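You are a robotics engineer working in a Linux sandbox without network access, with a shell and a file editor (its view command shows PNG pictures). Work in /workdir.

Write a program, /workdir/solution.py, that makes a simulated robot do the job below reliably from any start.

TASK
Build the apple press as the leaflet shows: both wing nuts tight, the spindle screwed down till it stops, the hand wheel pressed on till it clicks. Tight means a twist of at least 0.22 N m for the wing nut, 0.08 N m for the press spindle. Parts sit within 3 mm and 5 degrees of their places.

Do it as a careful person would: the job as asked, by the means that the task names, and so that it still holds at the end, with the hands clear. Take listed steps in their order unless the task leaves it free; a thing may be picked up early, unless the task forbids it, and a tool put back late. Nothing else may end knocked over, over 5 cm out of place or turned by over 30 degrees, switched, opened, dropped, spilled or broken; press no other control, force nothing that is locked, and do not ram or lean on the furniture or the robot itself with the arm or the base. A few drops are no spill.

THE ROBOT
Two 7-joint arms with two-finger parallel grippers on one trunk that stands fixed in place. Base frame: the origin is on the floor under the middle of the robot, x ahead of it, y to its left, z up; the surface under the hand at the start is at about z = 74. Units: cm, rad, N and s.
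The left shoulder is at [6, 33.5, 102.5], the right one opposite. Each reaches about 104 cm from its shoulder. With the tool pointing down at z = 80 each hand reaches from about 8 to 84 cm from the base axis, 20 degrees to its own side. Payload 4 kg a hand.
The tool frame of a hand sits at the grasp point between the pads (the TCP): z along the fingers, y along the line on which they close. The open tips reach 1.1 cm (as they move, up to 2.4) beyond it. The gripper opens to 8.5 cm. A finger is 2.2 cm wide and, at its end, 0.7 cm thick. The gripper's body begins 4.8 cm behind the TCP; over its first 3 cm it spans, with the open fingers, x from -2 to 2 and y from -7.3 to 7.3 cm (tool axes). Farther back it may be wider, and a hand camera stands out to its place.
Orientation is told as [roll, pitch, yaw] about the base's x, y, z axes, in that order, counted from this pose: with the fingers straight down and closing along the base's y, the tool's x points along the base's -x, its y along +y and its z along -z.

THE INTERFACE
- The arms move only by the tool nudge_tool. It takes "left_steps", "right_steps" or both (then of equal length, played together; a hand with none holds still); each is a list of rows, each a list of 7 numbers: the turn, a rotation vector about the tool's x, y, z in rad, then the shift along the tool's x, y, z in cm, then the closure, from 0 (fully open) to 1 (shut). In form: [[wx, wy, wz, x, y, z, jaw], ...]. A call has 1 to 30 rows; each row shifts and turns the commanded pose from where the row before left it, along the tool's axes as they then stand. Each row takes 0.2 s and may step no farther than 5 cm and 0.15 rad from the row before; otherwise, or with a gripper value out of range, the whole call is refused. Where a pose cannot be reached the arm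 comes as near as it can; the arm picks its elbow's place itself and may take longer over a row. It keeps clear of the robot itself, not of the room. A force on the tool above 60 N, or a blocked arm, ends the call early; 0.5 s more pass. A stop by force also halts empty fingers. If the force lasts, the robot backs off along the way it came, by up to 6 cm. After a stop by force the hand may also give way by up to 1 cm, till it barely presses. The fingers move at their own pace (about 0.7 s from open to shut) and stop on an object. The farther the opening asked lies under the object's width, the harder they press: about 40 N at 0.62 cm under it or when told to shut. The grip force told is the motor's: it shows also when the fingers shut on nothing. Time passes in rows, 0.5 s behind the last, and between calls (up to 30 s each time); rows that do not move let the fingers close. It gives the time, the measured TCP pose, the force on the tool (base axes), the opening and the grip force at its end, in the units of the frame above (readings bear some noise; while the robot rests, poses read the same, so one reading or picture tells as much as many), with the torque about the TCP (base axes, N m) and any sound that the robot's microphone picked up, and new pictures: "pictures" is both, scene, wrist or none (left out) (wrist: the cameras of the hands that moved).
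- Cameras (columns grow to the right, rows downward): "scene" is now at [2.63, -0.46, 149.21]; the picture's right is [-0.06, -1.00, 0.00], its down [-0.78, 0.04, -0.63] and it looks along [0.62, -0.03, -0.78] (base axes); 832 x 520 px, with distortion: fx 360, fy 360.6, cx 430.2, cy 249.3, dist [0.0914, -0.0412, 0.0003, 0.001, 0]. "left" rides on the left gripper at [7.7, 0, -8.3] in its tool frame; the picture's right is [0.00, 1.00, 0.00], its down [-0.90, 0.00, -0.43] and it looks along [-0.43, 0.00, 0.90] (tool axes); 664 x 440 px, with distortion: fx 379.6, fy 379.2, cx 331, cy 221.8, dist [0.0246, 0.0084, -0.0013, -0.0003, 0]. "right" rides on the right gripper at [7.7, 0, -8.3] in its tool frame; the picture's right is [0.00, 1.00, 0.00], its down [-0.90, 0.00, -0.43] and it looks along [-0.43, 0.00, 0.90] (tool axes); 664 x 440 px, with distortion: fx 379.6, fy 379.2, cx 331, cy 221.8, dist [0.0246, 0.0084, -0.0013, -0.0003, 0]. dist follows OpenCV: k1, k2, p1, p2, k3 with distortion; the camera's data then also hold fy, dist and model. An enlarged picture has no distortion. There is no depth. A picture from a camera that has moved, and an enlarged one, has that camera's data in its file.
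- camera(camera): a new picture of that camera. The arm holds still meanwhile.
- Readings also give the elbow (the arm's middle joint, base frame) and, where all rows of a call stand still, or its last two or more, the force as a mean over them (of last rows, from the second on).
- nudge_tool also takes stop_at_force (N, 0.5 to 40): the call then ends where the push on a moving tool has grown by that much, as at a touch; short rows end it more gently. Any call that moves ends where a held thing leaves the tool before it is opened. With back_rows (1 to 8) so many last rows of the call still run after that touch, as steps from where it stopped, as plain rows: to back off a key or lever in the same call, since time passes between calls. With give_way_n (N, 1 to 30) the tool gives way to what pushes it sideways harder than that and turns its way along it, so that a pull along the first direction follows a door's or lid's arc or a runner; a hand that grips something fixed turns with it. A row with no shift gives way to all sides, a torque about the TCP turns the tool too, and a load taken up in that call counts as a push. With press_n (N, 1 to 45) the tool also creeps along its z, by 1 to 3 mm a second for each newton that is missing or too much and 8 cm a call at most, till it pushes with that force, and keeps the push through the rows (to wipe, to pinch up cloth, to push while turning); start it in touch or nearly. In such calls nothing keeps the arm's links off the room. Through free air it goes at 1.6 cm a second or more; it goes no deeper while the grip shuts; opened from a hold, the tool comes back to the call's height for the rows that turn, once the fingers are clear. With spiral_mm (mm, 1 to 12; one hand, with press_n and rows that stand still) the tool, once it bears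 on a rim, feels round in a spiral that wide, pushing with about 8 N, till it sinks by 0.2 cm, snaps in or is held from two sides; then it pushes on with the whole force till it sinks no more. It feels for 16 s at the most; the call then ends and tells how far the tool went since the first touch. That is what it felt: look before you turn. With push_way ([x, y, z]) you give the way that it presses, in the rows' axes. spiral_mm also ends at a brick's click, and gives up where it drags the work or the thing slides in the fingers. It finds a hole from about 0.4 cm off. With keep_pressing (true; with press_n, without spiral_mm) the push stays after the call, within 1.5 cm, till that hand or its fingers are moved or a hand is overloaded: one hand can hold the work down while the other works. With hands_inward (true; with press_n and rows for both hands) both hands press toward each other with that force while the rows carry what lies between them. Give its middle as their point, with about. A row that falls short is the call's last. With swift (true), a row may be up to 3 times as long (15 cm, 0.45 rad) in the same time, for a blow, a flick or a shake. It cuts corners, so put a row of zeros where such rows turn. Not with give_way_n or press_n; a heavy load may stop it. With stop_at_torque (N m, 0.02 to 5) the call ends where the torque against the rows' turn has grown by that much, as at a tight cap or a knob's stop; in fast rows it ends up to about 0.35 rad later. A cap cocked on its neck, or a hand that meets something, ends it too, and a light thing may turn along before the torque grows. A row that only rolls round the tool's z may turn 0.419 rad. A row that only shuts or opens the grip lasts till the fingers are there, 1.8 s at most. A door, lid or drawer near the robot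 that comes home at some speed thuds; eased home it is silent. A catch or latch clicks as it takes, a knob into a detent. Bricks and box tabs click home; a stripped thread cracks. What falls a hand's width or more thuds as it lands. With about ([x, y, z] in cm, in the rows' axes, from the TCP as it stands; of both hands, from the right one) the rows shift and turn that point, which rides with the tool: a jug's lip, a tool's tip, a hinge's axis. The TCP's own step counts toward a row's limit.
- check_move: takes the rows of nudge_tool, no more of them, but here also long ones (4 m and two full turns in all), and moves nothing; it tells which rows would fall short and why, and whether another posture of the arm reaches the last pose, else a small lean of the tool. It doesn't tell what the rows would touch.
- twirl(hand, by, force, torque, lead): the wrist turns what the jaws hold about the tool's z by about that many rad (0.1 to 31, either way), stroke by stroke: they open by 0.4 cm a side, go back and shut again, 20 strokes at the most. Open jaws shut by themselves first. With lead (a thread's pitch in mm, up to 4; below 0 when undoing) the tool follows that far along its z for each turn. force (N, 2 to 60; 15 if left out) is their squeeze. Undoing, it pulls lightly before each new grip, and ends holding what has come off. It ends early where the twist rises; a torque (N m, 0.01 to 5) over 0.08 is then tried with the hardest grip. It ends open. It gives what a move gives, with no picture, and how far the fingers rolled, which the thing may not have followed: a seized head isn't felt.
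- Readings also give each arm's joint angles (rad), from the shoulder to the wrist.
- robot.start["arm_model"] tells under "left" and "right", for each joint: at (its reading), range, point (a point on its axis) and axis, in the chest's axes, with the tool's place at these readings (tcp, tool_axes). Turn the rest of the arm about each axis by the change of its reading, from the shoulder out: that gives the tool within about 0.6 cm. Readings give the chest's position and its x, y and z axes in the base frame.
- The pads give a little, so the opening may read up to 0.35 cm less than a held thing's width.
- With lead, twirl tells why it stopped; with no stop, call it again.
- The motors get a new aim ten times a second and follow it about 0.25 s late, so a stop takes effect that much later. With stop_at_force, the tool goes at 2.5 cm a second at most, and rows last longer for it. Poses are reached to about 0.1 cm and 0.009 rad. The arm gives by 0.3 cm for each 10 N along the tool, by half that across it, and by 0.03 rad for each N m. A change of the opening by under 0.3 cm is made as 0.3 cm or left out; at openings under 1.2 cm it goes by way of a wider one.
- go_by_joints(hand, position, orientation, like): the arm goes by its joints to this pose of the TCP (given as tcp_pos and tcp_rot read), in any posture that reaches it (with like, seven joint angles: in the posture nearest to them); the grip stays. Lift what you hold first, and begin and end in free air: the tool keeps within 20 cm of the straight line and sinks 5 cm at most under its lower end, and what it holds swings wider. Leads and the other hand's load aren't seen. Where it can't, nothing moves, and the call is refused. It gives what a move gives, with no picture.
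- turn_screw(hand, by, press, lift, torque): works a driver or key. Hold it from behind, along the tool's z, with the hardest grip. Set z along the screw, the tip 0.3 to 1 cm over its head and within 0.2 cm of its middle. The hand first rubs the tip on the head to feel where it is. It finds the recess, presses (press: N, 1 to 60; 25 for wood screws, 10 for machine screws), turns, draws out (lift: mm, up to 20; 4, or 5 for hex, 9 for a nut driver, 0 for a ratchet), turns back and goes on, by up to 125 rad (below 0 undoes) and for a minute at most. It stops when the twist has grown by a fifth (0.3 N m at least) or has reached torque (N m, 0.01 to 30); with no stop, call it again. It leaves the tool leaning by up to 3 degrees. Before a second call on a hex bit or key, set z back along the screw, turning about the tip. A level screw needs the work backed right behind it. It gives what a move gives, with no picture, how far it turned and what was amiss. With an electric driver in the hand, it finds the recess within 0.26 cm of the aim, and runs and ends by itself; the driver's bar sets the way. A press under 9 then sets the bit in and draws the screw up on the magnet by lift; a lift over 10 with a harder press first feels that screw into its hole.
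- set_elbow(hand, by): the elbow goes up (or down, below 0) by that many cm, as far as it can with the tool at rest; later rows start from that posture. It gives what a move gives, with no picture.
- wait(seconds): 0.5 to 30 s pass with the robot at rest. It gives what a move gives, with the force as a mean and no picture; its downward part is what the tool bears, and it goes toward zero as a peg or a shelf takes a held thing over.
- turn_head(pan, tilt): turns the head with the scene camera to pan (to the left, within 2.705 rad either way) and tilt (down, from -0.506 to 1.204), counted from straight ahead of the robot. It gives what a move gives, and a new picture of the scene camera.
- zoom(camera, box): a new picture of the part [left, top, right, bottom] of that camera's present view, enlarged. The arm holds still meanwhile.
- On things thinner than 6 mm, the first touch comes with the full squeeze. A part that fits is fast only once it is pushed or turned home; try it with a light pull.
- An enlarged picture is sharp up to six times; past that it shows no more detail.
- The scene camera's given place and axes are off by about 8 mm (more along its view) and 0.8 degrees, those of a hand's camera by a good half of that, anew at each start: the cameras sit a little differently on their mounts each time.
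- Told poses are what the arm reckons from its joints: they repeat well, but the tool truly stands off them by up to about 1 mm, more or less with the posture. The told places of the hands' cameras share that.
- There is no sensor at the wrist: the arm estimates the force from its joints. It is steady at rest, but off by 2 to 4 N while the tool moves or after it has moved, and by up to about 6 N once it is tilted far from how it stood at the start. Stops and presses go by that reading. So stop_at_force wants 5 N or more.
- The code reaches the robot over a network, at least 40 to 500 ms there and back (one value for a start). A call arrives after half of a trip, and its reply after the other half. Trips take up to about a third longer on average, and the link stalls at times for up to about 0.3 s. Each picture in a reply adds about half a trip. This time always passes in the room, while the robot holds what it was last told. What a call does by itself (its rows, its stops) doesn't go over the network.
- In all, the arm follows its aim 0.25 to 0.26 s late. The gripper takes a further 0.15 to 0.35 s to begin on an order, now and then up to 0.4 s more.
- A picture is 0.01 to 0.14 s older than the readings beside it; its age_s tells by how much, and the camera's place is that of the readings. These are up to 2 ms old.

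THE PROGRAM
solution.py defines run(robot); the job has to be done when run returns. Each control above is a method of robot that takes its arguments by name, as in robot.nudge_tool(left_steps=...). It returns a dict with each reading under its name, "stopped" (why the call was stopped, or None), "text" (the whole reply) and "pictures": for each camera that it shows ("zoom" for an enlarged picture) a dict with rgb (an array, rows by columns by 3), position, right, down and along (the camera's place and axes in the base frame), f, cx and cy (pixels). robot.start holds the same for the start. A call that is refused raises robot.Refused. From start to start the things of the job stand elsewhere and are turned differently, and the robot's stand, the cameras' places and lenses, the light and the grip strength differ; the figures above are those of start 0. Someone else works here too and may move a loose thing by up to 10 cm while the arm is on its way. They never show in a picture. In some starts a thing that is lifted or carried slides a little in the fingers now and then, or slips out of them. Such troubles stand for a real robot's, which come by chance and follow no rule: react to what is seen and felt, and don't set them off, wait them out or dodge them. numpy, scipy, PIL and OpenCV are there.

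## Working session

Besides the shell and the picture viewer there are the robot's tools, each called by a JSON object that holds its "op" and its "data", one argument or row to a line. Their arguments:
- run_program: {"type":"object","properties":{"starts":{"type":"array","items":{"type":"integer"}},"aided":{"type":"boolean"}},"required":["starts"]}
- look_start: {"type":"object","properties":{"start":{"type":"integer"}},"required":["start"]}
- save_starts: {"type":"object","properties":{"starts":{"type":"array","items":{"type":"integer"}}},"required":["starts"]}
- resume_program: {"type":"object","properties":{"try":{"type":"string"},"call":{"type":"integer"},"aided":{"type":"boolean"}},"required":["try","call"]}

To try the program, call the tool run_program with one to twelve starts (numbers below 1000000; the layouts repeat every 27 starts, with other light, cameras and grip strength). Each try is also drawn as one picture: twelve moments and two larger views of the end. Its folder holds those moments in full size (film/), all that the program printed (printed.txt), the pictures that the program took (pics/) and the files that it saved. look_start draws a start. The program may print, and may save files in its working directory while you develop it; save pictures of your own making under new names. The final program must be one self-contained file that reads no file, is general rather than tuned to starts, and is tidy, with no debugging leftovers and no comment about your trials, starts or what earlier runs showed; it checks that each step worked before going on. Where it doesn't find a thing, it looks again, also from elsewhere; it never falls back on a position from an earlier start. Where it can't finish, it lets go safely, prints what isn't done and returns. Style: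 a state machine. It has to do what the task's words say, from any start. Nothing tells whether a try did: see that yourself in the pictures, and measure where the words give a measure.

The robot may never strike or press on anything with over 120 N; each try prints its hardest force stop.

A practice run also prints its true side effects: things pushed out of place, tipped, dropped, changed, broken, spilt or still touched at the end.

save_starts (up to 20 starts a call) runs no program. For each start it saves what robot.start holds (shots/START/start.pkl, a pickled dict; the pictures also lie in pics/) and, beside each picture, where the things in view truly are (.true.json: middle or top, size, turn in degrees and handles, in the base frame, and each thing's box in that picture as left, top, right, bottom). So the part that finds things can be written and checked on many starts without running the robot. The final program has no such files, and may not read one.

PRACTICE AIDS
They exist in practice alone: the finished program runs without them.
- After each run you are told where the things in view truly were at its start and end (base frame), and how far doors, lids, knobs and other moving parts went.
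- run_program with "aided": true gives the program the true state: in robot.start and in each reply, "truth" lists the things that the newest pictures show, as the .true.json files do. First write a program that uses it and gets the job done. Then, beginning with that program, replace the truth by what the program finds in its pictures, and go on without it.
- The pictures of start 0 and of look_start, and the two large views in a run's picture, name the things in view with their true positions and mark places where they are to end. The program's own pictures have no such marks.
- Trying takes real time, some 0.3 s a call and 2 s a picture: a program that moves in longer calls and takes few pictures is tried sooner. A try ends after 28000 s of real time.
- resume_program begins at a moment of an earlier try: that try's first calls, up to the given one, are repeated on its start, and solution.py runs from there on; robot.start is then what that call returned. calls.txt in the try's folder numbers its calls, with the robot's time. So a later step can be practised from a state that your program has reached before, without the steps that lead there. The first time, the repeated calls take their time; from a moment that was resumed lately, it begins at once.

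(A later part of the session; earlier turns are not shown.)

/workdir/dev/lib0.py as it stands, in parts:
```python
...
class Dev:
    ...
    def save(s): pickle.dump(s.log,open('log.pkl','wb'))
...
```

```bash
cd /workdir && cat tmp/t47.py | head -30; cat tmp/t48.py | head -50
```

```text
import glob,json,os,numpy as np
from PIL import Image,ImageDraw
a=Image.new('RGB',(5*330,2*330)); b=Image.new('RGB',(5*340,2*220))
for i,s in enumerate(range(130,140)):
    d=f'runs/033_start{s}'
    f=sorted(glob.glob(d+'/pics/*.png'),key=lambda f:int(os.path.basename(f).split('_')[0]))[-1]
    im=Image.open(f).convert('RGB').crop((212,70,452,310)).resize((330,330),Image.LANCZOS); ImageDraw.Draw(im).text((4,4),str(s),fill=(255,255,0)); a.paste(im,(i%5*330,i//5*330))
    e=Image.open(sorted(glob.glob(d+'/film/*.png'))[-1]).convert('RGB'); w,h=e.size
    e=e.crop((int(w*.14),int(h*.06),int(w*.9),int(h*.74))).resize((340,220),Image.LANCZOS); ImageDraw.Draw(e).text((4,4),str(s),fill=(255,255,0)); b.paste(e,(i%5*340,i//5*220))
o=Image.new('RGB',(1700,1100)); o.paste(a,(0,0)); o.paste(b,(0,660)); o.save('tmp/ends.png')
import sys; sys.path[:0]=['/workdir/dev','/workdir/tmp']
from sv import *
import os
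from PIL import Image
AX={130:(67.5,0),131:(67.5,10),132:(67.5,10),133:(72.5,0),134:(67.5,15),135:(67.5,-5),136:(67.5,5),137:(67.5,0),138:(72.5,5),139:(67.5,5)}
ims=[]
for s,(x,y) in AX.items():
    fs=sorted(glob.glob(f'runs/033_start{s}/pics/*.png'),key=lambda f:int(os.path.basename(f).split('_')[0]))[-2:]
    B=flat(x,y,TABLE); beam=B@shift(Z*SHOULDER); V=[]
    for f in fs:
        p=json.load(open(f[:-4]+'.json')); p['rgb']=np.array(Image.open(f).convert('RGB'))
        if 'f' not in p: p['f']=p['fx']
        v=View(p,np.eye(4)); 
        for _ in range(2):   # tie each camera to the beam, hoop and base (true places)
            whole=Shape(BEAM.placed(shift(Z*SHOULDER))+HOOP.placed(shift(Z*13.6))+PAN.placed(IN_PAN)+BASE.solids+[q for k in range(10) for q in STAVE.placed(slot(k))],[moved(BEAM.edges,shift(Z*SHOULDER)),moved(HOOP.edges,shift(Z*13.6)),moved(PAN.edges[:250],IN_PAN),BASE.edges])
            m=locate([(v,whole)],B,spreads((0.25,0.25,0.2),(0,0,0))); m=fit([(v,whole)],m.pose,spreads((0.3,0.3,0.3),(0.01,0.01,0.01)),(0.15,0.1,0.06,0.05))
            v.pose=B@inverse(m.pose)@v.pose; v.eye=v.pose[:3,3]
        v.rgb=p['rgb']; V.append(v)
    o=BEAM.placed(beam); out=[]
    for at in POSTS:
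        N=B@shift((*at,BEAM_TOP)); m=max((locate([(v,NUT) for v in V],N@turn(Z*a),spreads((0.08,0.08,0.2),(0,0,0.15)),o) for a in fan(4,pi)),key=lambda m:m.support)
        out.append('nut %s sup %.2f'%((m.pose-N)[:3,3].round(2),m.support))
    W=B@shift(Z*(SCREWED+COLLAR)); m=locate([(v,WHEEL) for v in V],W,spreads((0.1,0.1,0.25),(0,0,0)),o); out.append('wheel %s sup %.2f'%((m.pose-W)[:3,3].round(2),m.support))
    print(s,*out,sep=' | ')
    u=V[0].project(apply(B,[(0,-5.5,22.5)]))[0].astype(int); ims.append(cv2.resize(V[0].rgb[max(u[1]-80,0):u[1]+80,u[0]-125:u[0]+125],(340,218),interpolation=cv2.INTER_CUBIC))
montage(ims,'/workdir/tmp/a.png',5,None,1.0)
```

```bash
cd /workdir && cmp solution.py tmp/final_042.py && echo same-file
sed -e 's/^AX=.*/AX={149:(67.5,10),150:(67.2,9.6),151:(67.5,15)}/' -e 's/033_start/041_start/' -e 's/B=flat(x,y,TABLE);/B=flat(x,y,TABLE,-0.035 if s==150 else 0.0);/' -e "s/'\/workdir\/tmp\/a.png',5/'\/workdir\/tmp\/a.png',3/" tmp/t48.py > tmp/t48b.py && python3 tmp/t48b.py 2>&1 | tail -5
python3 - <<'EOF'
import glob
from PIL import Image
o=Image.new('RGB',(1620,760)); a=Image.open('tmp/a.png').convert('RGB'); o.paste(a.resize((1620,347)),(0,0))
for i,s in enumerate((149,150,151)):
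    e=Image.open(sorted(glob.glob(f'runs/041_start{s}/film/*.png'))[-1]).convert('RGB'); e.thumbnail((540,410)); o.paste(e,(i*540,350))
o.save('tmp/ends.png')
EOF
```

```text
same-file
149 | nut [ 0.01 -0.01  0.09] sup 0.67 | nut [-0.04 -0.03  0.  ] sup 0.61 | wheel [ 0.06 -0.16  0.24] sup 0.70
150 | nut [-0.05  0.06  0.04] sup 0.61 | nut [-0.1  -0.07 -0.02] sup 0.52 | wheel [ 0.   -0.08  0.17] sup 0.56
151 | nut [-0.04  0.08  0.09] sup 0.61 | nut [-0.06  0.08  0.03] sup 0.63 | wheel [ 0.03 -0.03  0.28] sup 0.74
```

View /workdir/tmp/ends.png

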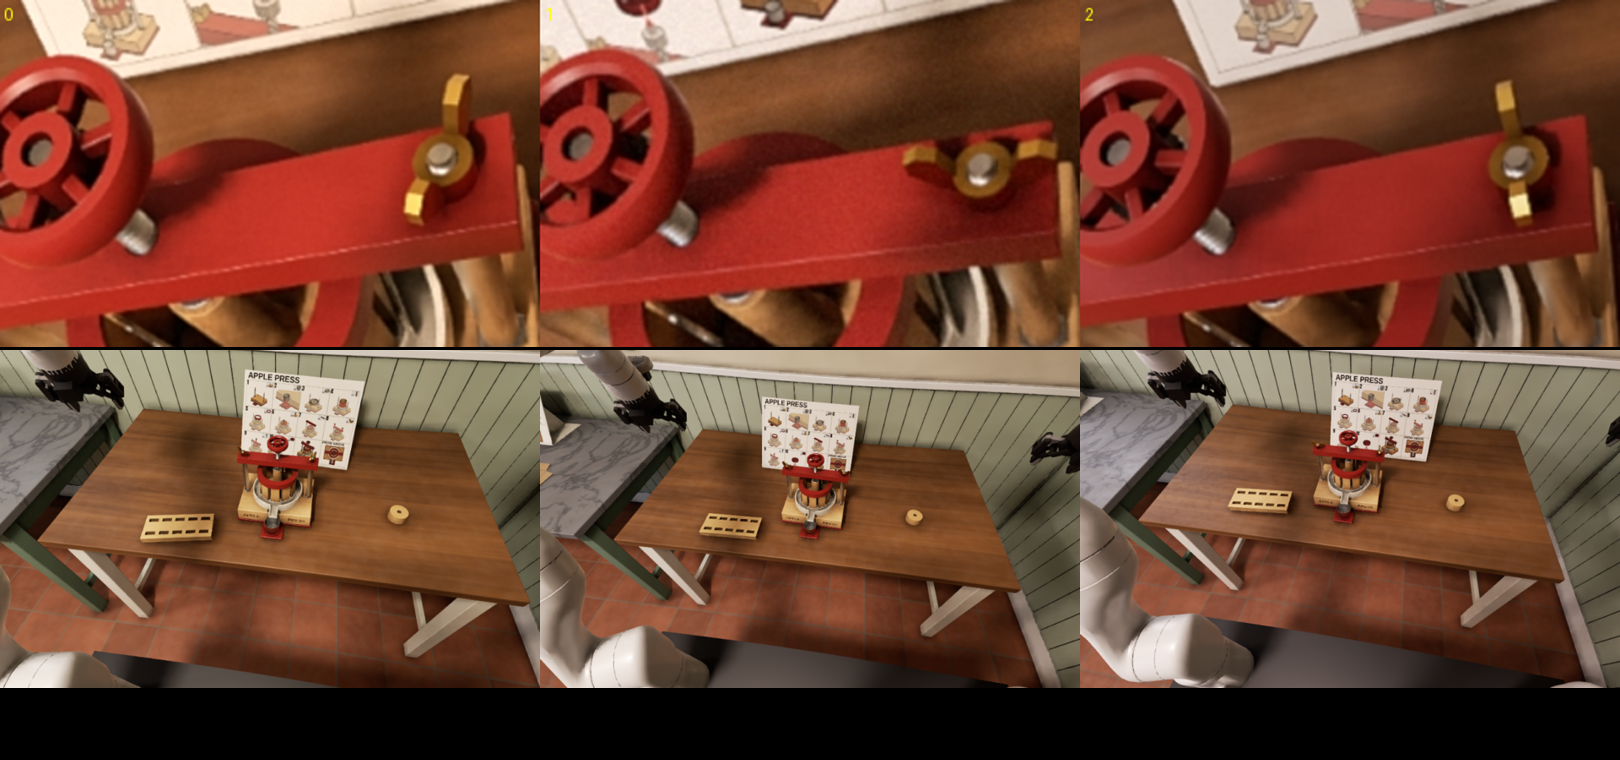

